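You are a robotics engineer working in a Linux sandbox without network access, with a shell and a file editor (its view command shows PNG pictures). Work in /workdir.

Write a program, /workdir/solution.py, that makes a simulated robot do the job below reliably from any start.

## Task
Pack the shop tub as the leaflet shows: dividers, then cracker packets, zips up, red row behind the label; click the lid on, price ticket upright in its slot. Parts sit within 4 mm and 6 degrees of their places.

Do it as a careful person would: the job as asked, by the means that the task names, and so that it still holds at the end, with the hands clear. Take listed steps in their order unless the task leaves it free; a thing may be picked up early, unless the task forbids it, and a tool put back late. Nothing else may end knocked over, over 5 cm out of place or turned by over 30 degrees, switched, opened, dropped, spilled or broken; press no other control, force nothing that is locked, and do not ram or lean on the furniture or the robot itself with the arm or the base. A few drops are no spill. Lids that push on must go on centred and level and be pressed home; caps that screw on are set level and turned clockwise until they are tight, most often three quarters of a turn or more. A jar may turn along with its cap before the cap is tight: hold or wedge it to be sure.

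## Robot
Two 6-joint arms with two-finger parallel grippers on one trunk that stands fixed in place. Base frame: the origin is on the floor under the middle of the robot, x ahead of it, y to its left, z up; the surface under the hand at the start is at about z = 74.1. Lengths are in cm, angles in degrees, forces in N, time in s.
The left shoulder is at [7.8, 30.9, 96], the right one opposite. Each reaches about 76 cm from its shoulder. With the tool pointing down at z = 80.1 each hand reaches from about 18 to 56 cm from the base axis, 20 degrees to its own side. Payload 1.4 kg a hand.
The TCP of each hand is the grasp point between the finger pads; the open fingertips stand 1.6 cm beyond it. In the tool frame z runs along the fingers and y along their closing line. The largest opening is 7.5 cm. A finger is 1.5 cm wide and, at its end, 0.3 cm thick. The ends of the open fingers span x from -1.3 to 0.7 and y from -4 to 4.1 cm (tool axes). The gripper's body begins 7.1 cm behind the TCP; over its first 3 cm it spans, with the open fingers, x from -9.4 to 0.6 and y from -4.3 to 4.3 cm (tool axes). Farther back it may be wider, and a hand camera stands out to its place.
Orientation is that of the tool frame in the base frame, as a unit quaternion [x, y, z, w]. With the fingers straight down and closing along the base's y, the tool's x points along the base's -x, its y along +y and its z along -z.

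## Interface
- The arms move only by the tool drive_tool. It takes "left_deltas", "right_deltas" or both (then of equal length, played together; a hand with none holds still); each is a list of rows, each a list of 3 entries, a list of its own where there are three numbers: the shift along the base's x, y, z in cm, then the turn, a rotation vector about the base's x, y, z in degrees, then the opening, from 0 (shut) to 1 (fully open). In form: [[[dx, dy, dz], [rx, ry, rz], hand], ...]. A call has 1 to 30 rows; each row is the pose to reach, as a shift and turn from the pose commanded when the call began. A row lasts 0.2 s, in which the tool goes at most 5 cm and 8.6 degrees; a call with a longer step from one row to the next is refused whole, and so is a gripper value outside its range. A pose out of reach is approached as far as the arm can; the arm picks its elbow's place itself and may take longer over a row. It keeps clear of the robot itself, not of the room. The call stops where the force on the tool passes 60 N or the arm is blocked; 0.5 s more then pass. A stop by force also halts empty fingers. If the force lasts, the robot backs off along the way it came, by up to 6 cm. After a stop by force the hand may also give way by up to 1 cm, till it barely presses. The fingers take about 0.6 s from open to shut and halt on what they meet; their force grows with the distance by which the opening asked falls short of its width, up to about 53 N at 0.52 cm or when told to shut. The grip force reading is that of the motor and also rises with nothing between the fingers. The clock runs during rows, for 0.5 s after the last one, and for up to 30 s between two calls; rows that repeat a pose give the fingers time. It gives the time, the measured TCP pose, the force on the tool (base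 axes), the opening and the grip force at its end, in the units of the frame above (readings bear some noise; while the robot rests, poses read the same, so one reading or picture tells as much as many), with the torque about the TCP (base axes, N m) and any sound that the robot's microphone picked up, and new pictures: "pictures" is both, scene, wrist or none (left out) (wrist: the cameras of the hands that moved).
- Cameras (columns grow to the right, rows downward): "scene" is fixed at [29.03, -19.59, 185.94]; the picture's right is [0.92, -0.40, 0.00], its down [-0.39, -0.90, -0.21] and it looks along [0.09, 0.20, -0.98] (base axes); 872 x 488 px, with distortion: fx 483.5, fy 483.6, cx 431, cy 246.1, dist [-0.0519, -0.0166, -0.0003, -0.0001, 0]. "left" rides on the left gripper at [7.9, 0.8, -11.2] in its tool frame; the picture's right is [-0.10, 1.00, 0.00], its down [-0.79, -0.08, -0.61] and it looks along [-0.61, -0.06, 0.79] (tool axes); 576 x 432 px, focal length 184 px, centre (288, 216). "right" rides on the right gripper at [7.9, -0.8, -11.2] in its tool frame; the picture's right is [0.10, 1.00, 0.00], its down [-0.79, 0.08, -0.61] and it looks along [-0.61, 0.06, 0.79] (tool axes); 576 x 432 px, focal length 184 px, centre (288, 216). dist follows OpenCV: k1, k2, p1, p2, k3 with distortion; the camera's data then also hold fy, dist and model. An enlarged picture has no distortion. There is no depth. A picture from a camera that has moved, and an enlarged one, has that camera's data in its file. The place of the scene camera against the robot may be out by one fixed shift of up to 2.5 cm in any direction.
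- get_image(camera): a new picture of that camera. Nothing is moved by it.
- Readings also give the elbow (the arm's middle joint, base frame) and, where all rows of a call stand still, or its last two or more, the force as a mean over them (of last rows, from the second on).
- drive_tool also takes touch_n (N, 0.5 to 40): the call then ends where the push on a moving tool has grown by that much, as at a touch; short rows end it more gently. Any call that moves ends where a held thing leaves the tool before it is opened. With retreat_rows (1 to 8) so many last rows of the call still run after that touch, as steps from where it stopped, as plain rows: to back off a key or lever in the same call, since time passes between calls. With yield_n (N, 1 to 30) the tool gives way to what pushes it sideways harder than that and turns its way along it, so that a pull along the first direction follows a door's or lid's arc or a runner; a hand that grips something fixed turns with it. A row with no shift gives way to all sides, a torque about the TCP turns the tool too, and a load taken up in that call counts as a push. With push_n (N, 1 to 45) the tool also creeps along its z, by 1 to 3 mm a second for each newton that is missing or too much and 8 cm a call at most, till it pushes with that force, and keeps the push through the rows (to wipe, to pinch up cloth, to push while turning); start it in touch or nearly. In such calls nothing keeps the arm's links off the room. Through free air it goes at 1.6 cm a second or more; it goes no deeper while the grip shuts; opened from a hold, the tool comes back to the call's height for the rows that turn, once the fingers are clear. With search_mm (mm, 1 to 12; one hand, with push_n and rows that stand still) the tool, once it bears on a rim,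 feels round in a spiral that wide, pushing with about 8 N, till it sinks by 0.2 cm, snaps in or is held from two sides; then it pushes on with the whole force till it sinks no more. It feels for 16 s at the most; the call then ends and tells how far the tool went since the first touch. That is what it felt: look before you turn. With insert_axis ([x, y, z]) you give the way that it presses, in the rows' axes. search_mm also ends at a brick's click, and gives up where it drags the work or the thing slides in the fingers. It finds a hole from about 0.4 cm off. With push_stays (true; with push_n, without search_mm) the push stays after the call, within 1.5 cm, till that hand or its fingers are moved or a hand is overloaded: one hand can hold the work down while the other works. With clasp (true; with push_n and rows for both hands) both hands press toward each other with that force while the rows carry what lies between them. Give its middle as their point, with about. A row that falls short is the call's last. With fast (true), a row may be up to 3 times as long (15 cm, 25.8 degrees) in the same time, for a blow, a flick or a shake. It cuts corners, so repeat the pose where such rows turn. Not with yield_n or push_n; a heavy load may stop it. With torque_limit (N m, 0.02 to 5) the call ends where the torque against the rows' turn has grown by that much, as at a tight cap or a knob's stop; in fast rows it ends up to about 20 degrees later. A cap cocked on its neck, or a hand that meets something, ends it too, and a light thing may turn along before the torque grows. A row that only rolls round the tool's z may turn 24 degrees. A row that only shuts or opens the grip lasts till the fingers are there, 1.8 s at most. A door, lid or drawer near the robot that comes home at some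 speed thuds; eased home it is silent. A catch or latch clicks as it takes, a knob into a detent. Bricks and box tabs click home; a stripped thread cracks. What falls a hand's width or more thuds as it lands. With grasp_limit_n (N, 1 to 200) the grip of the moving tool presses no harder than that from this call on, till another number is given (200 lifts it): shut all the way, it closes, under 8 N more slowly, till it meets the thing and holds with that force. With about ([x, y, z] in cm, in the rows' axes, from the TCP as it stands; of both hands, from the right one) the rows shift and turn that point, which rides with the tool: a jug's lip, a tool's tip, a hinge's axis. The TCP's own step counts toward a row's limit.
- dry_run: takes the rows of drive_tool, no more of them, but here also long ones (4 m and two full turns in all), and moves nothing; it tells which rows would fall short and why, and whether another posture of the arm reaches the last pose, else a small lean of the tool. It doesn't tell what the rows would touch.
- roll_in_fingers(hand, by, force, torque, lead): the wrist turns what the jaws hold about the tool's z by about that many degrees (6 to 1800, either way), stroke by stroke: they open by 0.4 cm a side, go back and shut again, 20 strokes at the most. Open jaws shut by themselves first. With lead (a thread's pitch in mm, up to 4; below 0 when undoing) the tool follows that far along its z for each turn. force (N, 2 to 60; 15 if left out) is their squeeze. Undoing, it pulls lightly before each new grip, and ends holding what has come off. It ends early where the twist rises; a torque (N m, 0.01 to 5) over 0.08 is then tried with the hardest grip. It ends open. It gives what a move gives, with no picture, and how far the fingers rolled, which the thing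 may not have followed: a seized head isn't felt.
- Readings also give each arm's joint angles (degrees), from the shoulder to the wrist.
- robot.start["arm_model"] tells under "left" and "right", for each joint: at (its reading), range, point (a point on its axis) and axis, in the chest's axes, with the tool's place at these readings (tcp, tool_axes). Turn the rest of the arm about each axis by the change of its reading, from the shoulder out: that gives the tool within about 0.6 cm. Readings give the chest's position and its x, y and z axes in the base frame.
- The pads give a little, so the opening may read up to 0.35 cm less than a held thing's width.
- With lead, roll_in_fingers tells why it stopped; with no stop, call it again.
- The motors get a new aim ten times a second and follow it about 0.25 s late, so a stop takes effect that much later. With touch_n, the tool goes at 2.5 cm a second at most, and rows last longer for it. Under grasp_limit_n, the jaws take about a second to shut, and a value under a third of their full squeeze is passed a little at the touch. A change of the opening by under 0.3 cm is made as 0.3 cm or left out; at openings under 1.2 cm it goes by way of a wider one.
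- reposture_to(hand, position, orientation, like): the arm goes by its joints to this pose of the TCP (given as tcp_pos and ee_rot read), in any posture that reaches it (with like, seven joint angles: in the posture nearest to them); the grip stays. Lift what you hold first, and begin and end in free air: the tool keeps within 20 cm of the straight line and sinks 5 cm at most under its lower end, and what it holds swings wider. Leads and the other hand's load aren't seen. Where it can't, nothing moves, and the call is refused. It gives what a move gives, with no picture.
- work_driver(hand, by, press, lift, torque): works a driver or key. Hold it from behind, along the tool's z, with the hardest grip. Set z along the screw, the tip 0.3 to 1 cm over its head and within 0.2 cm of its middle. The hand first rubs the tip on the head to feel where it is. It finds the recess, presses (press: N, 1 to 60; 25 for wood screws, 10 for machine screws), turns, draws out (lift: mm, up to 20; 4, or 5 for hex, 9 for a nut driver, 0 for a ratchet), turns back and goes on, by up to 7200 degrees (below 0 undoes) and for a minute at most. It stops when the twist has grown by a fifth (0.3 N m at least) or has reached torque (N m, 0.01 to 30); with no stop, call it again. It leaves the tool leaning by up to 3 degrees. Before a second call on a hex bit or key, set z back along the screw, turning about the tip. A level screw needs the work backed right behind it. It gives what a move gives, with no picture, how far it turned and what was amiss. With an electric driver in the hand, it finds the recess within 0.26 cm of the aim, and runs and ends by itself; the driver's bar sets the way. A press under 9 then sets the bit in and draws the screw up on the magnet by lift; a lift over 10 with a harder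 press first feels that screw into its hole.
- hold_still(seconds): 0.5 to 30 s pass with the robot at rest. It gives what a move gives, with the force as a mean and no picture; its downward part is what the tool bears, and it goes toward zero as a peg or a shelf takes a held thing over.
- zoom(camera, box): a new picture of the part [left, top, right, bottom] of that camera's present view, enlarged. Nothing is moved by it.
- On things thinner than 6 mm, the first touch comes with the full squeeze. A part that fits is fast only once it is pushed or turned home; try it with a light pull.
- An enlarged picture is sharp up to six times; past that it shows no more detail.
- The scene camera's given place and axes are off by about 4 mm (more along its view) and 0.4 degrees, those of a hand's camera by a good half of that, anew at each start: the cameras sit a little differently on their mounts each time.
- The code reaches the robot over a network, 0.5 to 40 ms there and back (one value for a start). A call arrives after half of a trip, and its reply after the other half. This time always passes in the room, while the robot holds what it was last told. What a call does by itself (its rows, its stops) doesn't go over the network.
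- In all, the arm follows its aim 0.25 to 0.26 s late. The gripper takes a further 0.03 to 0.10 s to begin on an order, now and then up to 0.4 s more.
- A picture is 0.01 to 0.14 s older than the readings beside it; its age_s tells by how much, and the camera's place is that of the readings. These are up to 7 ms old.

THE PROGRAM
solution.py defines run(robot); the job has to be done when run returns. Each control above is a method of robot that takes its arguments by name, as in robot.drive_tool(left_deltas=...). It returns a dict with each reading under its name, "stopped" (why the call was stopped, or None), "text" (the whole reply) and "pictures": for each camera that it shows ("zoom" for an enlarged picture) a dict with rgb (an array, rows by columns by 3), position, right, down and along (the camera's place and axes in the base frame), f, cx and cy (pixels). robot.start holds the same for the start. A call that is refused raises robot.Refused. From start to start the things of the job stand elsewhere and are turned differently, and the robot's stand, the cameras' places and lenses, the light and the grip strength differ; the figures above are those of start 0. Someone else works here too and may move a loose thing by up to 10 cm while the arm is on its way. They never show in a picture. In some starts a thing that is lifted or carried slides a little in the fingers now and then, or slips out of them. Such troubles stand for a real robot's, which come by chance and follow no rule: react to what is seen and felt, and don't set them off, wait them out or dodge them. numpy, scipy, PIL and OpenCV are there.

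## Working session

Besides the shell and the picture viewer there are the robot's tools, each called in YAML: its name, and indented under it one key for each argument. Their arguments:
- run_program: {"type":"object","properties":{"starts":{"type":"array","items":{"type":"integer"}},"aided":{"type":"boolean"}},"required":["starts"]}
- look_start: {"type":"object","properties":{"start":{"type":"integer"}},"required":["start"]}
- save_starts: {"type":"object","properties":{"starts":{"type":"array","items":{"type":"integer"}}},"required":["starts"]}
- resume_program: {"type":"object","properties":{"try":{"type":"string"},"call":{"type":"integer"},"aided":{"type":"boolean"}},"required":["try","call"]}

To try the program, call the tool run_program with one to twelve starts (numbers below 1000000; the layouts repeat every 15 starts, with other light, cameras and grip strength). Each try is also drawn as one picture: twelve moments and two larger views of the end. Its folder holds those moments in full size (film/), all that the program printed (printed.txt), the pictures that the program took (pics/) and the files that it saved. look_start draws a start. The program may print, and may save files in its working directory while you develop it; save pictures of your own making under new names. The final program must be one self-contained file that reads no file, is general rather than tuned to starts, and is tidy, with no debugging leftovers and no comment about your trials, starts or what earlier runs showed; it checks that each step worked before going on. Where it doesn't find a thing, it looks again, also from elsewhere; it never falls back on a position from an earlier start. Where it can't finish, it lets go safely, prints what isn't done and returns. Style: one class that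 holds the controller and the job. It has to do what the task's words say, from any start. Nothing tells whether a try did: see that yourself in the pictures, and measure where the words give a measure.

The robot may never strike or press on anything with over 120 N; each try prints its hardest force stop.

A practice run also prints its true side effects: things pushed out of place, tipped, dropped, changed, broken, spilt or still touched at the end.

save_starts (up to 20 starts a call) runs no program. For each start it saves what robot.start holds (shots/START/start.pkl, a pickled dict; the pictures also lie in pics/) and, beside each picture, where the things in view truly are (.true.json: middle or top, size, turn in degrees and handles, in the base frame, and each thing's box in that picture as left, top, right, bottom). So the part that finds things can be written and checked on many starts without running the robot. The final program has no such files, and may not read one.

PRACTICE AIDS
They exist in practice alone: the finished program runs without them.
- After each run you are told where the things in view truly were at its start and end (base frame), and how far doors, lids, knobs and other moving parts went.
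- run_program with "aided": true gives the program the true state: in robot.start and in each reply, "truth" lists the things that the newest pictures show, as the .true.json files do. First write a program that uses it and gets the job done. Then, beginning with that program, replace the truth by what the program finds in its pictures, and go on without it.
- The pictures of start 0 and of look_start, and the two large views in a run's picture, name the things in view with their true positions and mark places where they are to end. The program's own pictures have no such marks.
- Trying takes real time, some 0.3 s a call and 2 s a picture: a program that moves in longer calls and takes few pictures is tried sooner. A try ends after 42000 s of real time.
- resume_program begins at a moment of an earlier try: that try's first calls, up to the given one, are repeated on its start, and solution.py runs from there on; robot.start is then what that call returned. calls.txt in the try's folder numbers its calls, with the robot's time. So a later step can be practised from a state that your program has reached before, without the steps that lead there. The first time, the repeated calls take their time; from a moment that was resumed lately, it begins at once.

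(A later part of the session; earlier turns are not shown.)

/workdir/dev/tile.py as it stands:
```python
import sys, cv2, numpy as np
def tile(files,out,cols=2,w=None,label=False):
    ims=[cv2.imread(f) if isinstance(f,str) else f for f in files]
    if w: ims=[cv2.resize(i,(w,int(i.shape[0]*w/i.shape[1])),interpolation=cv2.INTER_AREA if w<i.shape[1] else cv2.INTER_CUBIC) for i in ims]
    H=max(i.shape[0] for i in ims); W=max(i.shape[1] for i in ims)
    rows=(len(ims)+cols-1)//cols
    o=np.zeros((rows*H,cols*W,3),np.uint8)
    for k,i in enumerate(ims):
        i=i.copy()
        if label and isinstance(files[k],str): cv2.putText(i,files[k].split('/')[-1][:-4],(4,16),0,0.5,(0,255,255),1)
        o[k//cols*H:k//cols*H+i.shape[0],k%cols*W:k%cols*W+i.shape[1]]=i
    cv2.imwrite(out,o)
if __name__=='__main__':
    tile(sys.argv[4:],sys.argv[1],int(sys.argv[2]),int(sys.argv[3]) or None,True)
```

run_program:
  starts: [15,16,17,18,21,22,23,24,25,26,28,29]

```text
start 15: the program ran to its end; ended at 830 s after 551 calls; force stops 0; side effects: none; picture: runs/029_start15/film.png
truly, at the start (base frame, cm): shop tub middle [52.2, 3.5, 78.8], turned -78.0 degrees; red cracker packet middle [49.8, -26.6, 78.8], turned -62.0 degrees; red cracker packet middle [55.0, -16.4, 78.8], turned -62.0 degrees; red cracker packet middle [48.8, -34.6, 78.8], turned -62.0 degrees; orange cracker packet middle [42.7, -22.9, 78.8], turned -62.0 degrees; orange cracker packet middle [61.1, -28.1, 78.8], turned -62.0 degrees; orange cracker packet middle [53.9, -24.4, 78.8], turned -62.0 degrees; green cracker packet middle [50.9, -18.6, 78.8], turned -62.0 degrees; green cracker packet middle [45.7, -28.7, 78.8], turned -62.0 degrees; green cracker packet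 middle [57.0, -30.3, 78.8], turned -62.0 degrees; white cracker packet middle [58.0, -22.3, 78.8], turned -62.0 degrees; white cracker packet middle [46.8, -20.8, 78.8], turned -62.0 degrees; white cracker packet middle [52.9, -32.4, 78.8], turned -62.0 degrees; short divider middle [42.7, 33.9, 77.2], turned -127.0 degrees; short divider middle [44.6, 32.5, 77.2], turned -127.0 degrees; long divider middle [46.5, 31.0, 77.2], turned -127.0 degrees
truly, at the end (base frame, cm): shop tub middle [37.5, -0.7, 78.8], turned -89.0 degrees; red cracker packet middle [33.4, -0.8, 78.6], turned 91.0 degrees; red cracker packet middle [33.3, 5.1, 78.6], turned 91.0 degrees; red cracker packet middle [33.3, -6.5, 78.6], turned 91.0 degrees; orange cracker packet middle [36.1, -6.6, 78.6], turned 90.0 degrees; orange cracker packet middle [36.0, 5.0, 78.6], turned 91.0 degrees; orange cracker packet middle [36.2, -0.7, 78.6], turned 91.0 degrees; green cracker packet middle [38.8, -0.7, 78.6], turned 91.0 degrees; green cracker packet middle [38.9, -6.6, 78.6], turned 91.0 degrees; green cracker packet middle [38.8, 5.3, 78.6], turned 91.0 degrees; white cracker packet middle [41.6, 5.2, 78.6], turned 91.0 degrees; white cracker packet middle [41.7, -6.5, 78.6], turned 91.0 degrees; white cracker packet middle [41.8, -0.8, 78.6], turned 91.0 degrees; short divider middle [37.5, -3.6, 77.0], turned -179.0 degrees; short divider middle [37.5, 2.3, 77.0], turned -179.0 degrees; long divider middle [40.3, -0.7, 77.0], turned 91.0 degrees
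done t 830 pics 226
real 1034 s

start 16: the program ran to its end; ended at 958 s after 683 calls; force stops 0; side effects: none; picture: runs/029_start16/film.png
truly, at the start (base frame, cm): shop tub middle [57.2, 0.9, 78.8], turned -120.0 degrees; red cracker packet middle [51.0, -24.9, 78.8], turned -131.0 degrees; red cracker packet middle [62.4, -26.0, 78.8], turned -131.0 degrees; red cracker packet middle [43.1, -26.9, 78.8], turned -131.0 degrees; orange cracker packet middle [51.8, -16.8, 78.8], turned -131.0 degrees; orange cracker packet middle [53.7, -36.0, 78.8], turned -131.0 degrees; orange cracker packet middle [54.5, -28.0, 78.8], turned -131.0 degrees; green cracker packet middle [58.9, -22.9, 78.8], turned -131.0 degrees; green cracker packet middle [47.5, -21.9, 78.8], turned -131.0 degrees; green cracker packet middle [50.2, -33.0, 78.8], turned -131.0 degrees; white cracker packet middle [58.1, -31.0, 78.8], turned -131.0 degrees; white cracker packet middle [55.3, -19.9, 78.8], turned -131.0 degrees; white cracker packet middle [46.7, -29.9, 78.8], turned -131.0 degrees; short divider middle [49.8, 27.1, 77.3], turned -83.0 degrees; short divider middle [52.3, 27.4, 77.3], turned -83.0 degrees; long divider middle [54.7, 27.7, 77.3], turned -83.0 degrees
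truly, at the end (base frame, cm): shop tub middle [38.4, -1.8, 78.8], turned -90.0 degrees; red cracker packet middle [34.4, -1.9, 78.6], turned -89.0 degrees; red cracker packet middle [34.3, 3.9, 78.6], turned -90.0 degrees; red cracker packet middle [34.1, -7.7, 78.6], turned -90.0 degrees; orange cracker packet middle [37.0, -7.6, 78.6], turned -90.0 degrees; orange cracker packet middle [37.1, -1.8, 78.6], turned -89.0 degrees; green cracker packet middle [39.8, -1.9, 78.6], turned -89.0 degrees; green cracker packet middle [39.9, -7.7, 78.6], turned -90.0 degrees; white cracker packet middle [42.7, 3.9, 78.6], turned -90.0 degrees; white cracker packet middle [42.5, -7.8, 78.6], turned -89.0 degrees; short divider middle [38.3, -4.8, 77.1], turned 0.0 degrees; short divider middle [38.4, 1.1, 77.1], turned 0.0 degrees; long divider middle [41.2, -1.9, 77.1], turned -90.0 degrees; long divider middle [38.3, -1.9, 77.1], turned -90.0 degrees; long divider middle [35.6, -1.9, 77.1], turned -90.0 degrees; price ticket middle [38.5, 26.1, 77.0], turned -83.0 degrees
SETBACK step 20 Setback('the tub does not stay in its place')
SETBACK step 20 Setback('the tub does not stay in its place')
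SETBACK step 20 Setback('the tub does not stay in its place')
GAVE UP at 20 lid
done t 957 pics 314
real 1169 s

start 17: the program ran to its end; ended at 887 s after 582 calls; force stops 0; side effects: none; picture: runs/029_start17/film.png
truly, at the start (base frame, cm): shop tub middle [53.9, -7.1, 79.5], turned -110.0 degrees; red cracker packet middle [47.9, -34.3, 79.5], turned -65.0 degrees; red cracker packet middle [53.6, -24.0, 79.5], turned -65.0 degrees; red cracker packet middle [46.5, -42.4, 79.5], turned -65.0 degrees; orange cracker packet middle [40.7, -30.2, 79.5], turned -65.0 degrees; orange cracker packet middle [59.4, -36.3, 79.5], turned -65.0 degrees; orange cracker packet middle [52.2, -32.2, 79.5], turned -65.0 degrees; green cracker packet middle [49.3, -26.1, 79.5], turned -65.0 degrees; green cracker packet middle [43.6, -36.3, 79.5], turned -65.0 degrees; green cracker packet middle [55.1, -38.3, 79.5], turned -65.0 degrees; white cracker packet middle [56.5, -30.2, 79.5], turned -65.0 degrees; white cracker packet middle [45.0, -28.1, 79.5], turned -65.0 degrees; white cracker packet middle [50.8, -40.4, 79.5], turned -65.0 degrees; short divider middle [48.8, 22.9, 78.0], turned -97.0 degrees; short divider middle [51.2, 22.6, 78.0], turned -97.0 degrees; long divider middle [53.7, 22.3, 78.0], turned -97.0 degrees
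truly, at the end (base frame, cm): shop tub middle [38.4, -0.9, 79.5], turned -91.0 degrees; red cracker packet middle [34.3, -1.0, 79.4], turned 89.0 degrees; red cracker packet middle [34.2, 5.2, 79.4], turned 90.0 degrees; red cracker packet middle [33.9, -6.9, 79.4], turned 90.0 degrees; orange cracker packet middle [37.0, -6.9, 79.4], turned 89.0 degrees; green cracker packet middle [39.9, -1.0, 79.4], turned 89.0 degrees; green cracker packet middle [39.6, -7.0, 79.4], turned 90.0 degrees; white cracker packet middle [42.8, 5.0, 79.4], turned 89.0 degrees; white cracker packet middle [42.6, -7.0, 79.4], turned 89.0 degrees; short divider middle [38.3, -3.9, 77.8], turned -1.0 degrees; short divider middle [38.4, 2.1, 77.8], turned -1.0 degrees; long divider middle [41.2, -1.0, 77.8], turned -91.0 degrees; long divider middle [38.4, -0.9, 77.8], turned -91.0 degrees; long divider middle [35.5, -0.9, 77.8], turned -91.0 degrees; price ticket middle [38.4, -0.8, 87.8], turned -90.0 degrees; shop tub lid middle [38.4, -0.9, 85.1], turned 89.0 degrees
done t 887 pics 236
real 1081 s

start 18: the program ran to its end; ended at 1063 s after 679 calls; force stops 0; side effects: none; picture: runs/029_start18/film.png
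truly, at the start (base frame, cm): shop tub middle [57.9, 5.0, 78.4], turned -95.0 degrees; red cracker packet middle [50.2, -17.9, 78.4], turned -96.0 degrees; red cracker packet middle [60.8, -12.0, 78.4], turned -96.0 degrees; red cracker packet middle [44.5, -24.4, 78.4], turned -96.0 degrees; orange cracker packet middle [46.0, -10.4, 78.4], turned -96.0 degrees; orange cracker packet middle [59.3, -26.0, 78.4], turned -96.0 degrees; orange cracker packet middle [55.1, -18.5, 78.4], turned -96.0 degrees; green cracker packet middle [55.9, -11.5, 78.4], turned -96.0 degrees; green cracker packet middle [45.3, -17.4, 78.4], turned -96.0 degrees; green cracker packet middle [54.4, -25.5, 78.4], turned -96.0 degrees; white cracker packet middle [60.1, -19.0, 78.4], turned -96.0 degrees; white cracker packet middle [51.0, -10.9, 78.4], turned -96.0 degrees; white cracker packet middle [49.5, -24.9, 78.4], turned -96.0 degrees; short divider middle [45.9, 32.4, 76.8], turned -118.0 degrees; short divider middle [48.2, 31.2, 76.8], turned -118.0 degrees; long divider middle [50.4, 30.0, 76.8], turned -118.0 degrees
truly, at the end (base frame, cm): shop tub middle [33.2, -0.4, 78.4], turned -89.0 degrees; red cracker packet middle [28.8, -0.6, 78.2], turned -89.0 degrees; red cracker packet middle [28.7, 5.5, 78.2], turned -88.0 degrees; red cracker packet middle [29.0, -6.7, 78.2], turned -89.0 degrees; orange cracker packet middle [31.9, -6.7, 78.2], turned -88.0 degrees; orange cracker packet middle [31.7, 5.6, 78.2], turned -89.0 degrees; orange cracker packet middle [31.9, -0.5, 78.2], turned -88.0 degrees; green cracker packet middle [34.9, -0.5, 78.2], turned -89.0 degrees; green cracker packet middle [35.1, -6.7, 78.2], turned -89.0 degrees; green cracker packet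 middle [34.6, 5.8, 78.2], turned -89.0 degrees; white cracker packet middle [37.7, 5.8, 78.2], turned -89.0 degrees; white cracker packet middle [37.9, -6.6, 78.2], turned -89.0 degrees; white cracker packet middle [37.8, -0.4, 78.2], turned -89.0 degrees; short divider middle [33.4, -3.6, 76.6], turned -179.0 degrees; short divider middle [33.2, 2.7, 76.6], turned -179.0 degrees; long divider middle [36.2, -0.3, 76.6], turned -89.0 degrees
SETBACK step 20 Setback('the lid could not be drawn within reach')
SETBACK step 20 Setback('the lid could not be drawn within reach')
SETBACK step 20 Setback('the lid could not be drawn within reach')
GAVE UP at 20 lid
done t 1063 pics 286
real 1232 s

start 21: the program ran to its end; ended at 821 s after 601 calls; force stops 0; side effects: none; picture: runs/029_start21/film.png
truly, at the start (base frame, cm): shop tub middle [58.0, -6.0, 79.6], turned -117.0 degrees; red cracker packet middle [50.3, -31.1, 79.6], turned -129.0 degrees; red cracker packet middle [62.1, -31.9, 79.6], turned -129.0 degrees; red cracker packet middle [42.2, -33.4, 79.6], turned -129.0 degrees; orange cracker packet middle [50.9, -22.7, 79.6], turned -129.0 degrees; orange cracker packet middle [53.4, -42.5, 79.6], turned -129.0 degrees; orange cracker packet middle [54.0, -34.2, 79.6], turned -129.0 degrees; green cracker packet middle [58.4, -28.9, 79.6], turned -129.0 degrees; green cracker packet middle [46.5, -28.1, 79.6], turned -129.0 degrees; green cracker packet middle [49.7, -39.5, 79.6], turned -129.0 degrees; white cracker packet middle [57.8, -37.2, 79.6], turned -129.0 degrees; white cracker packet middle [54.6, -25.8, 79.6], turned -129.0 degrees; white cracker packet middle [45.9, -36.4, 79.6], turned -129.0 degrees; short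 divider middle [48.2, 20.0, 78.0], turned -78.0 degrees; short divider middle [50.7, 20.5, 78.0], turned -78.0 degrees; long divider middle [53.1, 21.0, 78.0], turned -78.0 degrees
truly, at the end (base frame, cm): shop tub middle [38.1, -1.8, 79.6], turned -90.0 degrees; red cracker packet middle [33.8, -1.9, 79.4], turned -90.0 degrees; red cracker packet middle [33.8, 4.2, 79.4], turned -90.0 degrees; red cracker packet middle [33.8, -8.0, 79.4], turned -90.0 degrees; orange cracker packet middle [36.7, -7.9, 79.4], turned -90.0 degrees; orange cracker packet middle [36.8, 4.1, 79.4], turned -90.0 degrees; orange cracker packet middle [36.7, -1.9, 79.4], turned -90.0 degrees; green cracker packet middle [39.6, -2.2, 79.4], turned -90.0 degrees; green cracker packet middle [39.7, -8.0, 79.4], turned -90.0 degrees; green cracker packet middle [39.6, 4.2, 79.4], turned -90.0 degrees; white cracker packet middle [42.6, 4.2, 79.4], turned -90.0 degrees; white cracker packet middle [42.6, -8.0, 79.4], turned -90.0 degrees; white cracker packet middle [42.7, -1.8, 79.4], turned -90.0 degrees; short divider middle [38.1, -4.9, 77.8], turned 0.0 degrees; short divider middle [38.2, 1.3, 77.8], turned 0.0 degrees; long divider middle [41.0, -1.9, 77.8], turned -90.0 degrees
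done t 821 pics 262
real 1079 s

start 22: the program ran to its end; ended at 508 s after 295 calls; force stops 0; side effects: none; picture: runs/029_start22/film.png
truly, at the start (base frame, cm): shop tub middle [51.4, 5.0, 78.2], turned -84.0 degrees; red cracker packet middle [43.1, -22.9, 78.2], turned -105.0 degrees; red cracker packet middle [54.0, -18.8, 78.2], turned -105.0 degrees; red cracker packet middle [36.8, -28.1, 78.2], turned -105.0 degrees; orange cracker packet middle [40.3, -15.1, 78.2], turned -105.0 degrees; orange cracker packet middle [50.6, -31.8, 78.2], turned -105.0 degrees; orange cracker packet middle [47.7, -24.1, 78.2], turned -105.0 degrees; green cracker packet middle [49.5, -17.6, 78.2], turned -105.0 degrees; green cracker packet middle [38.6, -21.6, 78.2], turned -105.0 degrees; green cracker packet middle [46.0, -30.6, 78.2], turned -105.0 degrees; white cracker packet middle [52.3, -25.3, 78.2], turned -105.0 degrees; white cracker packet middle [44.9, -16.4, 78.2], turned -105.0 degrees; white cracker packet middle [41.4, -29.4, 78.2], turned -105.0 degrees; short divider middle [40.0, 38.5, 76.7], turned -85.0 degrees; short divider middle [42.5, 38.7, 76.7], turned -85.0 degrees; long divider middle [44.9, 39.0, 76.7], turned -85.0 degrees
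truly, at the end (base frame, cm): shop tub middle [36.9, 1.8, 78.2], turned -89.0 degrees; red cracker packet middle [43.1, -22.9, 78.2], turned -105.0 degrees; red cracker packet middle [54.0, -18.8, 78.2], turned -105.0 degrees; red cracker packet middle [36.8, -28.1, 78.2], turned -105.0 degrees; orange cracker packet middle [40.3, -15.1, 78.2], turned -105.0 degrees; orange cracker packet middle [50.6, -31.8, 78.2], turned -105.0 degrees; orange cracker packet middle [47.7, -24.1, 78.2], turned -105.0 degrees; green cracker packet middle [49.5, -17.6, 78.2], turned -105.0 degrees; green cracker packet middle [38.6, -21.6, 78.2], turned -105.0 degrees; green cracker packet middle [46.0, -30.6, 78.2], turned -105.0 degrees; white cracker packet middle [52.3, -25.3, 78.2], turned -105.0 degrees; white cracker packet middle [44.9, -16.4, 78.2], turned -105.0 degrees; white cracker packet middle [41.4, -29.4, 78.2], turned -105.0 degrees; short divider middle [37.0, -1.2, 76.5], turned 1.0 degrees; short divider middle [36.9, 4.8, 76.5], turned 1.0 degrees; long divider middle [39.8, 1.8, 76.5], turned -89.0 degrees
SETBACK step 5 Setback('the rack does not stay in its place')
SETBACK step 5 Setback('the rack does not stay in its place')
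SETBACK step 5 Setback('the rack does not stay in its place')
GAVE UP at 5 long divider
done t 507 pics 151
real 668 s

start 23: the program ran to its end; ended at 579 s after 430 calls; force stops 0; side effects: shop bag orange is still touched; shop bag red does not stay where it was left; divider short does not stay where it was left; shop bag orange does not stay where it was left; shop tub does not stay where it was left; shop bag orange does not stay where it was left; picture: runs/029_start23/film.png
truly, at the start (base frame, cm): shop tub middle [53.6, -8.3, 78.6], turned -115.0 degrees; red cracker packet middle [47.3, -33.0, 78.6], turned -92.0 degrees; red cracker packet middle [57.4, -26.5, 78.6], turned -92.0 degrees; red cracker packet middle [42.2, -39.7, 78.6], turned -92.0 degrees; orange cracker packet middle [42.8, -25.9, 78.6], turned -92.0 degrees; orange cracker packet middle [56.8, -40.3, 78.6], turned -92.0 degrees; orange cracker packet middle [52.2, -33.2, 78.6], turned -92.0 degrees; green cracker packet middle [52.5, -26.3, 78.6], turned -92.0 degrees; green cracker packet middle [42.5, -32.8, 78.6], turned -92.0 degrees; green cracker packet middle [51.9, -40.1, 78.6], turned -92.0 degrees; white cracker packet middle [57.1, -33.4, 78.6], turned -92.0 degrees; white cracker packet middle [47.6, -26.1, 78.6], turned -92.0 degrees; white cracker packet middle [47.0, -39.9, 78.6], turned -92.0 degrees; short divider middle [55.2, 31.1, 77.0], turned -123.0 degrees; short divider middle [57.3, 29.7, 77.0], turned -123.0 degrees; long divider middle [59.4, 28.3, 77.0], turned -123.0 degrees
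truly, at the end (base frame, cm): shop tub middle [37.4, 0.6, 84.0], turned -90.0 degrees; red cracker packet middle [33.0, 0.5, 83.7], turned -90.0 degrees; red cracker packet middle [33.1, 6.7, 84.9], turned -89.0 degrees; red cracker packet middle [33.0, -5.4, 82.6], turned -90.0 degrees; orange cracker packet middle [35.8, -5.4, 82.6], turned -90.0 degrees; orange cracker packet middle [36.1, 6.2, 88.5], turned -89.0 degrees; orange cracker packet middle [35.9, 0.5, 83.8], turned -90.0 degrees; green cracker packet middle [52.5, -26.3, 78.6], turned -92.0 degrees; green cracker packet middle [42.5, -32.8, 78.6], turned -92.0 degrees; green cracker packet middle [51.9, -40.1, 78.6], turned -92.0 degrees; white cracker packet middle [57.1, -33.4, 78.6], turned -92.0 degrees; white cracker packet middle [47.6, -26.1, 78.6], turned -92.0 degrees; white cracker packet middle [47.1, -39.9, 78.6], turned -92.0 degrees; short divider middle [37.4, -2.1, 81.7], turned 179.0 degrees; short divider middle [37.4, 3.7, 84.0], turned 180.0 degrees; long divider middle [40.3, 0.7, 83.2], turned 90.0 degrees
SETBACK step 12 Setback('the left arm was stopped on its way')
SETBACK step 12 Setback('the tub was not found')
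SETBACK step 12 Setback('the tub was not found')
GAVE UP at 12 orange packet
done t 578 pics 208
real 941 s

start 24: the program ran to its end; ended at 381 s after 238 calls; force stops 0; side effects: none; picture: runs/029_start24/film.png
truly, at the start (base frame, cm): shop tub middle [57.0, -10.2, 78.5], turned -76.0 degrees; red cracker packet middle [47.0, -38.2, 78.5], turned -68.0 degrees; red cracker packet middle [53.6, -28.0, 78.5], turned -68.0 degrees; red cracker packet middle [45.0, -46.7, 78.5], turned -68.0 degrees; orange cracker packet middle [39.7, -33.5, 78.5], turned -68.0 degrees; orange cracker packet middle [58.9, -41.1, 78.5], turned -68.0 degrees; orange cracker packet middle [51.6, -36.4, 78.5], turned -68.0 degrees; green cracker packet middle [49.0, -29.8, 78.5], turned -68.0 degrees; green cracker packet middle [42.4, -40.1, 78.5], turned -68.0 degrees; green cracker packet middle [54.2, -43.0, 78.5], turned -68.0 degrees; white cracker packet middle [56.2, -34.5, 78.5], turned -68.0 degrees; white cracker packet middle [44.3, -31.7, 78.5], turned -68.0 degrees; white cracker packet middle [49.6, -44.8, 78.5], turned -68.0 degrees; short divider middle [50.4, 17.6, 76.8], turned -126.0 degrees; short divider middle [52.5, 16.1, 76.8], turned -126.0 degrees; long divider middle [54.6, 14.6, 76.8], turned -126.0 degrees
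truly, at the end (base frame, cm): shop tub middle [36.4, -0.8, 78.5], turned -90.0 degrees; red cracker packet middle [38.7, -17.6, 77.9], turned 21.0 degrees; red cracker packet middle [53.6, -28.0, 78.5], turned -68.0 degrees; red cracker packet middle [32.0, -7.0, 78.3], turned 90.0 degrees; orange cracker packet middle [39.7, -33.5, 78.5], turned -68.0 degrees; orange cracker packet middle [58.9, -41.1, 78.5], turned -68.0 degrees; orange cracker packet middle [51.6, -36.4, 78.5], turned -68.0 degrees; green cracker packet middle [49.0, -29.8, 78.5], turned -68.0 degrees; green cracker packet middle [42.4, -40.1, 78.5], turned -68.0 degrees; green cracker packet middle [54.2, -43.0, 78.5], turned -68.0 degrees; white cracker packet middle [56.2, -34.5, 78.5], turned -68.0 degrees; white cracker packet middle [44.3, -31.7, 78.5], turned -68.0 degrees; white cracker packet middle [49.6, -44.8, 78.5], turned -68.0 degrees; short divider middle [36.4, -4.0, 76.6], turned 0.0 degrees; short divider middle [36.4, 2.4, 76.6], turned 0.0 degrees; long divider middle [39.4, -0.7, 76.6], turned -90.0 degrees
SLIP at step 8 t 380.9 Slipped('a thing slipped out of the right hand')
SETBACK step 8 Stop()
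real 516 s

start 25: the program ran to its end; ended at 893 s after 650 calls; force stops 0; side effects: none; picture: runs/029_start25/film.png
truly, at the start (base frame, cm): shop tub middle [55.3, -2.6, 79.5], turned -88.0 degrees; red cracker packet middle [49.8, -26.5, 79.5], turned -92.0 degrees; red cracker packet middle [59.4, -20.2, 79.5], turned -92.0 degrees; red cracker packet middle [44.9, -33.0, 79.5], turned -92.0 degrees; orange cracker packet middle [45.4, -19.7, 79.5], turned -92.0 degrees; orange cracker packet middle [58.9, -33.5, 79.5], turned -92.0 degrees; orange cracker packet middle [54.5, -26.7, 79.5], turned -92.0 degrees; green cracker packet middle [54.7, -20.1, 79.5], turned -92.0 degrees; green cracker packet middle [45.2, -26.4, 79.5], turned -92.0 degrees; green cracker packet middle [54.3, -33.3, 79.5], turned -92.0 degrees; white cracker packet middle [59.2, -26.8, 79.5], turned -92.0 degrees; white cracker packet middle [50.1, -19.9, 79.5], turned -92.0 degrees; white cracker packet middle [49.6, -33.1, 79.5], turned -92.0 degrees; short divider middle [45.1, 32.4, 77.9], turned -76.0 degrees; short divider middle [47.5, 33.0, 77.9], turned -76.0 degrees; long divider middle [49.8, 33.5, 77.9], turned -76.0 degrees
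truly, at the end (base frame, cm): shop tub middle [36.1, -1.4, 79.5], turned -89.0 degrees; red cracker packet middle [31.9, -1.5, 79.3], turned -89.0 degrees; red cracker packet middle [31.6, 4.2, 79.3], turned -88.0 degrees; red cracker packet middle [31.9, -7.4, 79.3], turned -89.0 degrees; orange cracker packet middle [34.9, -7.3, 79.3], turned -88.0 degrees; orange cracker packet middle [34.5, 4.3, 79.3], turned -88.0 degrees; orange cracker packet middle [34.7, -1.4, 79.3], turned -89.0 degrees; green cracker packet middle [37.6, -1.4, 79.3], turned -88.0 degrees; green cracker packet middle [37.6, -7.3, 79.3], turned -89.0 degrees; green cracker packet middle [37.3, 4.4, 79.3], turned -88.0 degrees; white cracker packet middle [40.2, 4.6, 79.3], turned -88.0 degrees; white cracker packet middle [40.4, -7.4, 79.3], turned -88.0 degrees; short divider middle [36.2, -4.3, 77.8], turned 1.0 degrees; short divider middle [36.0, 1.6, 77.8], turned 1.0 degrees; long divider middle [38.9, -1.3, 77.8], turned -89.0 degrees; long divider middle [36.1, -1.4, 77.8], turned -89.0 degrees
SETBACK step 9 OutOfReach('the tray is out of reach')
done t 893 pics 284
real 1184 s

start 26: the program ran to its end; ended at 868 s after 638 calls; force stops 0; side effects: none; picture: runs/029_start26/film.png
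truly, at the start (base frame, cm): shop tub middle [54.2, 1.6, 77.8], turned -74.0 degrees; red cracker packet middle [50.9, -23.7, 77.8], turned -105.0 degrees; red cracker packet middle [61.6, -19.6, 77.8], turned -105.0 degrees; red cracker packet middle [44.8, -28.9, 77.8], turned -105.0 degrees; orange cracker packet middle [48.1, -16.1, 77.8], turned -105.0 degrees; orange cracker packet middle [58.3, -32.4, 77.8], turned -105.0 degrees; orange cracker packet middle [55.4, -24.9, 77.8], turned -105.0 degrees; green cracker packet middle [57.1, -18.5, 77.8], turned -105.0 degrees; green cracker packet middle [46.4, -22.5, 77.8], turned -105.0 degrees; green cracker packet middle [53.8, -31.3, 77.8], turned -105.0 degrees; white cracker packet middle [60.0, -26.0, 77.8], turned -105.0 degrees; white cracker packet middle [52.6, -17.3, 77.8], turned -105.0 degrees; white cracker packet middle [49.3, -30.1, 77.8], turned -105.0 degrees; short divider middle [36.8, 26.3, 76.3], turned -71.0 degrees; short divider middle [39.1, 27.0, 76.3], turned -71.0 degrees; long divider middle [41.4, 27.8, 76.3], turned -71.0 degrees
truly, at the end (base frame, cm): shop tub middle [37.6, -0.3, 77.8], turned -89.0 degrees; red cracker packet middle [41.9, -6.2, 77.6], turned -89.0 degrees; red cracker packet middle [33.2, 5.5, 77.6], turned -88.0 degrees; red cracker packet middle [46.2, -22.5, 77.8], turned -105.0 degrees; orange cracker packet middle [33.4, -6.3, 77.6], turned -89.0 degrees; orange cracker packet middle [59.7, -26.2, 77.8], turned -105.0 degrees; orange cracker packet middle [41.9, -0.2, 77.6], turned -89.0 degrees; green cracker packet middle [39.2, -6.2, 77.6], turned -89.0 degrees; green cracker packet middle [55.2, -24.9, 77.8], turned -105.0 degrees; white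 cracker packet middle [41.8, 5.6, 77.6], turned -89.0 degrees; white cracker packet middle [39.0, -0.4, 77.6], turned -89.0 degrees; white cracker packet middle [50.7, -23.7, 77.8], turned -105.0 degrees; short divider middle [37.7, -3.3, 76.1], turned 1.0 degrees; short divider middle [37.7, 2.7, 76.1], turned 1.0 degrees; long divider middle [40.4, -0.2, 76.1], turned -89.0 degrees; long divider middle [37.7, -0.3, 76.1], turned -89.0 degrees
SETBACK step 8 Setback('the red packet could not be taken')
done t 868 pics 246
real 1012 s

start 28: the program ran to its end; ended at 791 s after 562 calls; force stops 0; side effects: none; picture: runs/029_start28/film.png
truly, at the start (base frame, cm): shop tub middle [51.0, 13.4, 78.6], turned -70.0 degrees; red cracker packet middle [52.2, -12.2, 78.6], turned -95.0 degrees; red cracker packet middle [62.2, -6.4, 78.6], turned -95.0 degrees; red cracker packet middle [46.8, -18.4, 78.6], turned -95.0 degrees; orange cracker packet middle [48.1, -5.1, 78.6], turned -95.0 degrees; orange cracker packet middle [60.9, -19.7, 78.6], turned -95.0 degrees; orange cracker packet middle [56.9, -12.6, 78.6], turned -95.0 degrees; green cracker packet middle [57.5, -6.0, 78.6], turned -95.0 degrees; green cracker packet middle [47.5, -11.7, 78.6], turned -95.0 degrees; green cracker packet middle [56.2, -19.3, 78.6], turned -95.0 degrees; white cracker packet middle [61.6, -13.1, 78.6], turned -95.0 degrees; white cracker packet middle [52.8, -5.5, 78.6], turned -95.0 degrees; white cracker packet middle [51.5, -18.8, 78.6], turned -95.0 degrees; short divider middle [39.7, 33.7, 77.0], turned -65.0 degrees; short divider middle [41.9, 34.7, 77.0], turned -65.0 degrees; long divider middle [44.1, 35.8, 77.0], turned -65.0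 degrees
truly, at the end (base frame, cm): shop tub middle [35.5, -0.9, 78.6], turned -90.0 degrees; red cracker packet middle [31.4, -1.0, 78.4], turned -90.0 degrees; red cracker packet middle [31.3, 4.9, 78.4], turned -90.0 degrees; red cracker packet middle [31.3, -6.8, 78.4], turned -90.0 degrees; orange cracker packet middle [34.1, -6.9, 78.4], turned -90.0 degrees; orange cracker packet middle [34.1, 5.0, 78.4], turned -89.0 degrees; orange cracker packet middle [34.1, -0.9, 78.4], turned -89.0 degrees; green cracker packet middle [37.1, -6.9, 78.4], turned -90.0 degrees; green cracker packet middle [37.0, 4.9, 78.4], turned -90.0 degrees; white cracker packet middle [39.7, -6.9, 78.4], turned -89.0 degrees; white cracker packet middle [39.9, -1.0, 78.4], turned -90.0 degrees; short divider middle [35.5, -3.9, 76.8], turned 0.0 degrees; short divider middle [35.5, 2.1, 76.8], turned 0.0 degrees; long divider middle [38.4, -0.9, 76.8], turned -90.0 degrees; long divider middle [35.5, -0.9, 76.8], turned -90.0 degrees; long divider middle [32.6, -0.9, 76.8], turned -90.0 degrees
done t 791 pics 238
real 1052 s

start 29: the program ran to its end; ended at 509 s after 383 calls; force stops 0; side effects: shop bag red is still touched; picture: runs/029_start29/film.png
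truly, at the start (base frame, cm): shop tub middle [56.4, -9.2, 78.4], turned -86.0 degrees; red cracker packet middle [49.9, -40.4, 78.4], turned -99.0 degrees; red cracker packet middle [60.3, -35.2, 78.4], turned -99.0 degrees; red cracker packet middle [44.1, -46.3, 78.4], turned -99.0 degrees; orange cracker packet middle [46.3, -33.0, 78.4], turned -99.0 degrees; orange cracker packet middle [58.2, -48.6, 78.4], turned -99.0 degrees; orange cracker packet middle [54.6, -41.2, 78.4], turned -99.0 degrees; green cracker packet middle [55.6, -34.5, 78.4], turned -99.0 degrees; green cracker packet middle [45.2, -39.7, 78.4], turned -99.0 degrees; green cracker packet middle [53.5, -47.8, 78.4], turned -99.0 degrees; white cracker packet middle [59.3, -41.9, 78.4], turned -99.0 degrees; white cracker packet middle [51.0, -33.8, 78.4], turned -99.0 degrees; white cracker packet middle [48.8, -47.1, 78.4], turned -99.0 degrees; short divider middle [43.4, 23.3, 76.9], turned -79.0 degrees; short divider middle [45.8, 23.7, 76.9], turned -79.0 degrees; long divider middle [48.3, 24.2, 76.9], turned -79.0 degrees
truly, at the end (base frame, cm): shop tub middle [37.7, -1.2, 78.4], turned -90.0 degrees; red cracker packet middle [33.7, -1.5, 78.3], turned -90.0 degrees; red cracker packet middle [35.3, -6.4, 95.3], turned -106.0 degrees; red cracker packet middle [33.5, -7.3, 78.3], turned -90.0 degrees; orange cracker packet middle [42.8, -31.3, 78.4], turned -101.0 degrees; green cracker packet middle [52.1, -33.0, 78.4], turned -101.0 degrees; green cracker packet middle [41.5, -37.9, 78.4], turned -101.0 degrees; white cracker packet middle [55.5, -40.5, 78.4], turned -101.0 degrees; white cracker packet middle [47.4, -32.2, 78.4], turned -101.0 degrees; white cracker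 packet middle [44.9, -45.4, 78.4], turned -101.0 degrees; short divider middle [37.7, -4.3, 76.7], turned 1.0 degrees; short divider middle [37.7, 1.9, 76.7], turned 0.0 degrees; long divider middle [40.6, -1.2, 76.7], turned -90.0 degrees; long divider middle [37.7, -1.2, 76.7], turned -90.0 degrees; long divider middle [34.9, -1.2, 76.7], turned -91.0 degrees; price ticket middle [41.2, 22.8, 76.6], turned -79.0 degrees
SETBACK step 9 Setback('the red packet does not go into its place')
SETBACK step 9 Setback('the red packet does not go into its place')
SETBACK step 9 Setback('the red packet does not go into its place')
GAVE UP at 9 red packet
done t 509 pics 172
real 758 s
```

```bash
cd /workdir; awk '/=== STEP 20/{f=1} f' runs/029_start16/log.txt | cut -c1-190 | head -70
```

```text
=== STEP 20 lid
t650.4 r [ 28.01 -24.97 105.98] err [ 0.   -0.   -0.04  0.14 -0.29 -0.18] w 1.08 F [0.7 0.1 1.2]   
t655.3 l [ 54.49  34.44 104.17] err [ 0.08 -0.01  0.04  0.22 -0.09 -0.06] w 7.5 F [-0.4 -0.3 -0.1]   
  v212 l cand 0.7s [  74.99   36.52   73.75 -133.4 ] lid ok sc 0.69 n 80 sur 0.1 d [0. 0. 0. 0. 0. 0.] f 474
  v213 l cand 1.0s [  74.8    36.76   73.67 -133.35] lid ok sc 0.87 n 101 sur 1.8 d [0. 0. 0. 0. 0. 0.] f 737
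t664.7 l [54.1  29.67 81.75] err [-0.01  0.   -0.28 -0.13  0.05  0.12] w 0.0 F [1.6 0.1 0.2]   
  v214 l track rack ok sc 0.83 n 83 sur 0.7 d [-0.04  0.11 -0.05  0.15  0.03 -0.03] f 553
t666.2 l [54.3  29.55 79.21] err [ 0.08 -0.06  0.22 -0.01  0.14 -0.01] w 0.0 F [-0.2 -0.1  0. ]   
t667.9 l [54.21 29.57 77.26] err [ 0.01 -0.05  0.75 -0.18 -0.26  0.03] w 0.0 F [-1.1  1.   0. ] {'touch_n': 5} stopped in row 2 (left hand): the force on the tool changed by as much as w 
t672.0 l [47.78 28.7  77.06] err [ 2.44 -0.03 -0.11 -0.05 -5.68 -1.16] w 0.0 F [3.5 0.  6.5] {'push_n': 6}  
t673.7 l [45.24 28.81 83.34] err [-2.45  0.09 -0.77  0.33  5.62  0.86] w 0.0 F [ 0.3 -0.2 -0.4]   
  v215 l JOLT rack ok sc 0.71 n 72 sur 0.6 d [-0.27 -0.97 -0.07 -0.14  0.04 -0.25] f 577
t675.4 l [47.03 28.76 82.23] err [-0.   -0.06  0.16 -0.03  0.29  0.08] w 0.0 F [-0.8 -0.1  0.4]   
  v216 l track rack ok sc 0.70 n 70 sur 0.5 d [-0.05 -0.07 -0.09 -0.14  0.05  0.08] f 577
t676.9 l [47.02 28.91 79.09] err [ 0.    0.06  0.15 -0.17 -0.16  0.14] w 0.0 F [-0.4  0.2 -0.3]   
t678.5 l [47.05 28.97 77.27] err [-0.01  0.12  0.77 -0.22  0.04  0.22] w 0.0 F [0.5 0.7 1.8] {'touch_n': 5} stopped in row 2 (left hand): the force on the tool changed by as much as w 
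t681.0 l [46.08 28.73 77.17] err [ 1.82 -0.07 -0.04  0.2  -4.14 -0.5 ] w 0.0 F [3.2 1.  5.1] {'push_n': 6}  
t682.7 l [44.1  28.88 83.71] err [-1.92  0.13 -0.5   0.21  3.96  0.22] w 0.0 F [-0.5 -0.6 -1.4]   
  v217 l track rack ok sc 0.59 n 60 sur 0.6 d [ 0.83 -0.52  0.01 -0.01 -0.01  0.15] f 603
t684.4 l [45.81 27.89 82.24] err [ 0.04 -0.01  0.13 -0.1  -0.14 -0.07] w 0.0 F [0.6 0.4 0.4]   
  v218 l track rack ok sc 0.64 n 63 sur 1.0 d [ 0.12 -0.02 -0.05 -0.07 -0.02 -0.09] f 553
t685.9 l [45.87 27.72 78.95] err [ 0.1  -0.11 -0.02 -0.39 -0.03  0.01] w 0.0 F [-0.6  1.2  1. ]   
t687.5 l [45.73 27.76 77.24] err [-0.05 -0.08  0.72 -0.13  0.39 -0.06] w 0.0 F [ 0.6 -0.6  0.1] {'touch_n': 5} stopped in row 1 (left hand): the force on the tool changed by as much as w 
t689.9 l [45.47 28.03 77.17] err [ 1.23 -0.47 -0.02 -0.93 -2.66 -0.33] w 0.0 F [ 2.  -2.2  7.3] {'push_n': 6}  
t691.6 l [44.22 28.3  83.62] err [-1.21  0.27 -0.57  0.59  2.71  0.23] w 0.0 F [-0.4  0.4 -0.8]   
  v219 l track rack ok sc 0.60 n 60 sur 0.0 d [ 0.07  0.03  0.   -0.03  0.01  0.21] f 577
t698.2 l [70.01 36.62 81.36] err [ 0.09  0.1   0.28  0.41 -0.03  0.24] w 0.0 F [-2.2 -0.7  0.1]   
  v220 l track lid ok sc 0.99 n 100 sur 0.3 d [ 0.06 -0.05  0.04 -0.06  0.02 -0.  ] f 316
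t699.3 l [69.77 36.62 77.98] err [-0.1   0.1   0.    0.12 -0.29  0.12] w 0.0 F [-2.5 -0.8 -0.8]   
t701.1 l [70.55 36.59 76.37] err [ 0.63  0.07  0.89  0.27 -2.14  0.07] w 0.0 F [ 0.3  0.7 -0.3] {'touch_n': 5} stopped in row 2 (left hand): the force on the tool changed by as much as w 
t705.3 l [63.82 35.9  75.99] err [ 2.12  0.17 -0.31  0.95 -5.49 -0.88] w 0.0 F [2.3 0.3 5.7] {'push_n': 6}  
t707.0 l [61.38 35.71 80.82] err [-2.3  -0.19 -2.16 -1.01  6.47  0.65] w 0.0 F [ 0.  -0.3 -1.2]   
  v221 l track lid ok sc 1.00 n 99 sur 1.3 d [ 0.75 -0.62  0.1  -0.11  0.19 -0.31] f 324
t710.6 l [62.79 35.79 81.45] err [-0.04  0.05  0.13  0.21 -0.34  0.18] w 0.0 F [-1.1  0.9  0.3]   
  v222 l track lid ok sc 0.94 n 94 sur 0.6 d [ 0.08 -0.09 -0.05 -0.23 -0.05 -0.09] f 324
t711.9 l [62.64 35.75 78.18] err [-0.08  0.04  0.04  0.17 -0.17  0.38] w 0.0 F [-2.5 -0.6  0.2]   
t713.5 l [62.69 35.71 76.44] err [-0.09  0.    0.76  0.01  0.32 -0.04] w 0.0 F [-3.5 -0.1  1.2] {'touch_n': 5} stopped in row 2 (left hand): the force on the tool changed by as much as w 
t716.0 l [61.13 35.46 76.34] err [ 1.36  0.04 -0.06  0.27 -3.28 -0.4 ] w 0.0 F [2.9 0.6 6.4] {'push_n': 6}  
t717.8 l [59.67 35.26 82.32] err [-1.4  -0.21 -1.03 -0.39  3.4   0.04] w 0.0 F [-0.1  0.5 -0.8]   
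  v223 l track lid ok sc 0.84 n 85 sur 0.4 d [ 0.6  -0.5  -0.01 -0.07  0.01 -0.36] f 332
t726.9 l [65.38 35.46 81.71] err [ 0.04  0.07  0.09 -0.07  0.04  0.13] w 2.99 F [-2.7 -0.7 -0.5]   
  v224 l track lid ok sc 1.00 n 88 sur 2.7 d [-0.14 -0.29 -0.19 -0.29  0.05  0.54] f 349
t727.8 l [65.1  35.37 78.99] err [-0.2  -0.13 -0.07 -0.24  0.26 -0.03] w 2.99 F [ 1.7 -0.6 -0.4]   
t729.5 l [65.46 35.42 76.83] err [ 0.13 -0.06  0.23  0.17 -0.3   0.04] w 2.99 F [-2.1  0.   0.8] {'touch_n': 12}  
t730.6 l [65.49 35.46 76.85] err [ 0.04  0.04  0.03 -0.1  -0.04 -0.03] w 1.63 F [2.5 0.4 4.3] {'grasp_limit_n': 200}  
t732.1 l [65.31 35.49 83.18] err [-0.16  0.   -0.63  0.25  1.06 -0.15] w 1.45 F [ 3.3  0.  -0.8]   
t738.3 l [37.26 -0.71 88.69] err [ 0.02  0.06  0.35 -0.17 -0.03 -0.39] w 1.45 F [-0.6  0.1 -0.7]   
  v225 r track tub ok sc 0.88 n 127 sur 2.5 d [ 0.37  0.08 -0.28 -0.15 -0.31 -0.3 ] f 577
  v225 r track lid ok sc 0.81 n 81 sur 0.8 d [-0.03 -0.05 -0.18  0.07 -0.43 -0.32] f 577
t739.7 l [37.14 -0.79 88.24] err [-0.06 -0.04 -0.2   0.35 -0.16 -0.17] w 1.45 F [-0.7  1.6 -1.2] {'touch_n': 8}  
  v226 r track tub ok sc 0.86 n 120 sur 0.1 d [-0.01  0.   -0.01 -0.01  0.    0.01] f 603
  v226 r JOLT lid ok sc 1.00 n 99 sur 5.1 d [ 0.21  0.01 -0.1  -1.93 -0.01  0.11] f 603
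  v227 l track tub FAIL sc 0.00 n 0 sur 0.0 d [0. 0. 0. 0. 0. 0.] f 316
  v227 l track lid ok sc 0.98 n 88 sur 0.8 d [ 0.08 -0.   -0.04  0.05  0.12  0.05] f 316
   miss [ 0.22  0.05 -0.34 -2.14 -0.33 -0.09] own [ 0.24 -0.08 -0.24 -1.89 -0.26 -0.08]
t741.2 l [37.4  -0.95 88.65] err [ 0.14  0.07  0.06 -0.17 -0.33  0.08] w 1.45 F [-1.2  1.5 -0.8] {'touch_n': 8}  
  v228 r track tub ok sc 0.87 n 122 sur 0.0 d [-0.01  0.   -0.01 -0.01 -0.    0.01] f 577
  v228 r track lid ok sc 1.00 n 99 sur 2.5 d [-0.07  0.14 -0.04 -0.01 -0.13 -0.14] f 577
  v229 l track tub FAIL sc 0.00 n 0 sur 0.0 d [0. 0. 0. 0. 0. 0.] f 316
  v229 l track lid ok sc 0.99 n 89 sur 0.5 d [0.   0.   0.01 0.04 0.1  0.01] f 316
   miss [-0.   -0.03  0.04 -0.36  0.14 -0.06] own [ 0.24 -0.07 -0.24 -1.97 -0.23 -0.07]
t742.9 l [37.21 -1.06 87.  ] err [-0.06 -0.05  0.01  0.11  0.22 -0.04] w 1.45 F [-1.2  0.6 -0.6] {'touch_n': 8}  
  v230 r JOLT tub ok sc 0.80 n 80 sur 0.0 d [ 0.01  0.01 -0.01 -0.    0.   -0.03] f 632
  v230 r track lid ok sc 1.00 n 98 sur 0.2 d [-0.02  0.    0.04 -0.03  0.02 -0.02] f 632
  v231 l track tub FAIL sc 0.00 n 0 sur 0.0 d [0. 0. 0. 0. 0. 0.] f 316
  v231 l track lid ok sc 0.99 n 89 sur 0.3 d [-0.    0.    0.    0.02  0.04  0.01] f 316
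   miss [-0.06  0.06  0.07  0.15 -0.03 -0.02] own [ 0.24 -0.07 -0.24 -1.96 -0.19 -0.06]
t744.5 l [37.34 -1.06 86.13] err [ 0.07 -0.06  0.07 -0.22  0.37 -0.15] w 1.45 F [-0.7 -0.6  1.5] {'touch_n': 8}  
   miss [-0.07 -0.06  0.07  0.37  0.25 -0.13] own [ 0.24 -0.07 -0.24 -1.96 -0.19 -0.06]
t747.4 l [37.44 -1.12 85.93] err [ 0.09 -0.06 -0.19 -0.33 -0.62  0.16] w 1.45 F [-1.3  0.7 13.2] {'push_n': 15}  
```

```bash
cd /workdir && awk '/^t747.4/{f=1} f' runs/029_start16/log.txt | cut -c1-170 | head -40; python3 dev/tile.py dev/t.png 2 600 runs/029_start16/o23[2-5].jpg
```

```text
t747.4 l [37.44 -1.12 85.93] err [ 0.09 -0.06 -0.19 -0.33 -0.62  0.16] w 1.45 F [-1.3  0.7 13.2] {'push_n': 15}  
t750.4 l [37.44 -1.1  85.77] err [-0.01  0.02 -0.15 -0.25 -0.01  0.26] w 1.43 F [-1.7  1.5 22.7] {'push_n': 25}  
t753.3 l [37.46 -1.27 84.84] err [ 0.02 -0.16 -0.89 -0.33  0.11  0.4 ] w 1.43 F [-2.1  4.3 31.5] {'push_n': 35}  snap
t754.2 l [37.8  -1.57 85.57] err [ 0.33 -0.29 -0.39 -0.69 -0.81  0.05] w 1.43 F [-3.1  2.4 25.3]   snap
t755.1 l [37.89 -1.58 85.81] err [ 0.08 -0.01 -0.63 -0.18 -0.06 -0.24] w 1.43 F [-1.4  1.8  9.6]   snap
t755.9 l [37.95 -1.63 85.87] err [ 0.06 -0.05 -0.18 -0.08 -0.12 -0.14] w 1.43 F [-2.7  0.7  3.6]   snap
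t757.0 l [37.73 -1.43 85.62] err [-0.22  0.19 -0.25  0.45  0.58  0.01] w 3.04 F [-0.8  0.5  0.7]   snap
t758.8 l [37.41 -1.18 93.14] err [-0.33  0.22 -0.48  1.01  0.95 -0.1 ] w 3.04 F [-0.3 -0.3  0.2]   snap
  v232 r track tub FAIL sc 0.02 n 2 sur 0.0 d [ 0. -0.  0.  0. -0. -0.] f 632
  v232 r JOLT lid ok sc 1.00 n 116 sur 9.0 d [-0.75 -0.64 -0.05 -0.29  0.22  0.28] f 632
  v233 l track tub FAIL sc 0.00 n 0 sur 0.0 d [0. 0. 0. 0. 0. 0.] f 390
  v233 l JOLT lid ok sc 1.00 n 92 sur 0.9 d [-0.26 -0.04 -0.16 -0.22  0.54 -0.13] f 390
   miss [-0.94 -0.67 -0.2  -0.49  0.68  0.2 ] own [-0.94 -0.67 -0.2  -0.49  0.68  0.2 ]
t761.2 l [37.87 -1.58 90.76] err [-0.01  0.13  0.15 -0.15 -0.38 -0.23] w 3.04 F [ 0.  -0.5  0.1]   snap
  v234 l track tub FAIL sc 0.22 n 9 sur 0.0 d [-0.    0.02 -0.    0.02 -0.    0.  ] f 340
  v235 l cand 0.4s [ 31.45  -1.42  73.82 -95.98] tub ok sc 0.18 n 12 sur 0.0 d [0. 0. 0. 0. 0. 0.] f 184
  v236 l cand 0.3s [ 31.48  -1.11  73.82 -88.53] tub ok sc 0.29 n 8 sur 0.1 d [0. 0. 0. 0. 0. 0.] f 288
t767.4 l [ 24.81   2.44 102.65] err [-0.1   0.04  0.09 -0.23  0.14 -0.13] w 7.5 F [0.7 0.4 0. ]   snap
  v237 l cand 0.5s [ 38.03  -1.59  73.77 -89.88] tub ok sc 0.56 n 70 sur 0.2 d [0. 0. 0. 0. 0. 0.] f 340
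  v238 l cand 0.7s [ 38.1   -1.59  73.81 -88.62] tub ok sc 0.51 n 59 sur 0.3 d [0. 0. 0. 0. 0. 0.] f 530
t770.5 l [24.31  6.35 98.4 ] err [ 0.04  0.03  0.08  0.19 -0.15 -0.02] w 7.5 F [0.4 0.  0.4]   snap
  v239 l cand 0.7s [ 38.1   -1.58  73.77 -90.42] tub ok sc 0.49 n 67 sur 0.1 d [0. 0. 0. 0. 0. 0.] f 379
  v240 l cand 0.7s [ 38.27  -1.66  73.71 -89.14] tub ok sc 0.61 n 55 sur 0.3 d [0. 0. 0. 0. 0. 0.] f 577
t778.0 l [38.91 -2.64 90.48] err [-0.1  -0.   -0.06  0.1   0.1   0.13] w 3.01 F [-0.6  0.7  0.3]   snap
  v241 l track tub FAIL sc 0.00 n 0 sur 0.0 d [ 0.  0.  0.  0.  0. -0.] f 340
  v242 l cand 0.4s [  43.16   -7.76   73.82 -103.86] tub ok sc 0.12 n 16 sur 0.0 d [0. 0. 0. 0. 0. 0.] f 184
  v243 l cand 0.4s [  43.47  -12.42   73.82 -101.76] tub ok sc 0.12 n 12 sur 0.0 d [0. 0. 0. 0. 0. 0.] f 340
t784.2 l [ 26.03   1.46 102.59] err [-0.08  0.05  0.03 -0.18 -0.21  0.26] w 7.46 F [ 0.6 -0.7  0.9]   snap
  v244 l cand 0.6s [ 38.12  -1.63  73.77 -89.8 ] tub ok sc 0.56 n 69 sur 0.3 d [0. 0. 0. 0. 0. 0.] f 340
  v245 l cand 0.4s [ 38.2   -1.65  73.77 -88.78] tub ok sc 0.66 n 61 sur 0.2 d [0. 0. 0. 0. 0. 0.] f 510
t790.5 l [38.9  -2.62 90.57] err [-0.04 -0.05  0.    0.13 -0.22  0.07] w 3.01 F [-0.8  1.9 -0.3]   snap
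  v246 l track tub FAIL sc 0.00 n 0 sur 0.0 d [ 0.  0.  0. -0. -0. -0.] f 340
  v247 l cand 0.6s [  49.99  -14.82   73.84 -117.47] tub ok sc 0.24 n 16 sur 0.1 d [0. 0. 0. 0. 0. 0.] f 184
  v248 l cand 1.1s [  50.24  -18.99   73.83 -129.73] tub ok sc 0.16 n 16 sur 0.0 d [0. 0. 0. 0. 0. 0.] f 428
t796.9 l [ 26.01   1.4  102.58] err [-0.02 -0.07  0.03 -0.29  0.36  0.34] w 7.48 F [-1.   0.4 -0.6]   snap
  v249 l cand 0.6s [ 38.11  -1.57  73.78 -89.74] tub ok sc 0.54 n 73 sur 0.0 d [0. 0. 0. 0. 0. 0.] f 340
  v250 l cand 0.6s [ 38.18  -1.59  73.78 -88.71] tub ok sc 0.63 n 59 sur 0.2 d [0. 0. 0. 0. 0. 0.] f 510
t803.1 l [38.87 -2.51 90.65] err [-0.07 -0.01  0.07 -0.25 -0.13  0.07] w 3.01 F [-0.3 -0.3  0.5]   snap
  v251 l track tub FAIL sc 0.00 n 0 sur 0.0 d [ 0.  0.  0. -0.  0.  0.] f 340
  v252 l cand 0.4s [  49.61  -14.52   73.84 -120.99] tub ok sc 0.17 n 13 sur 0.1 d [0. 0. 0. 0. 0. 0.] f 184
```

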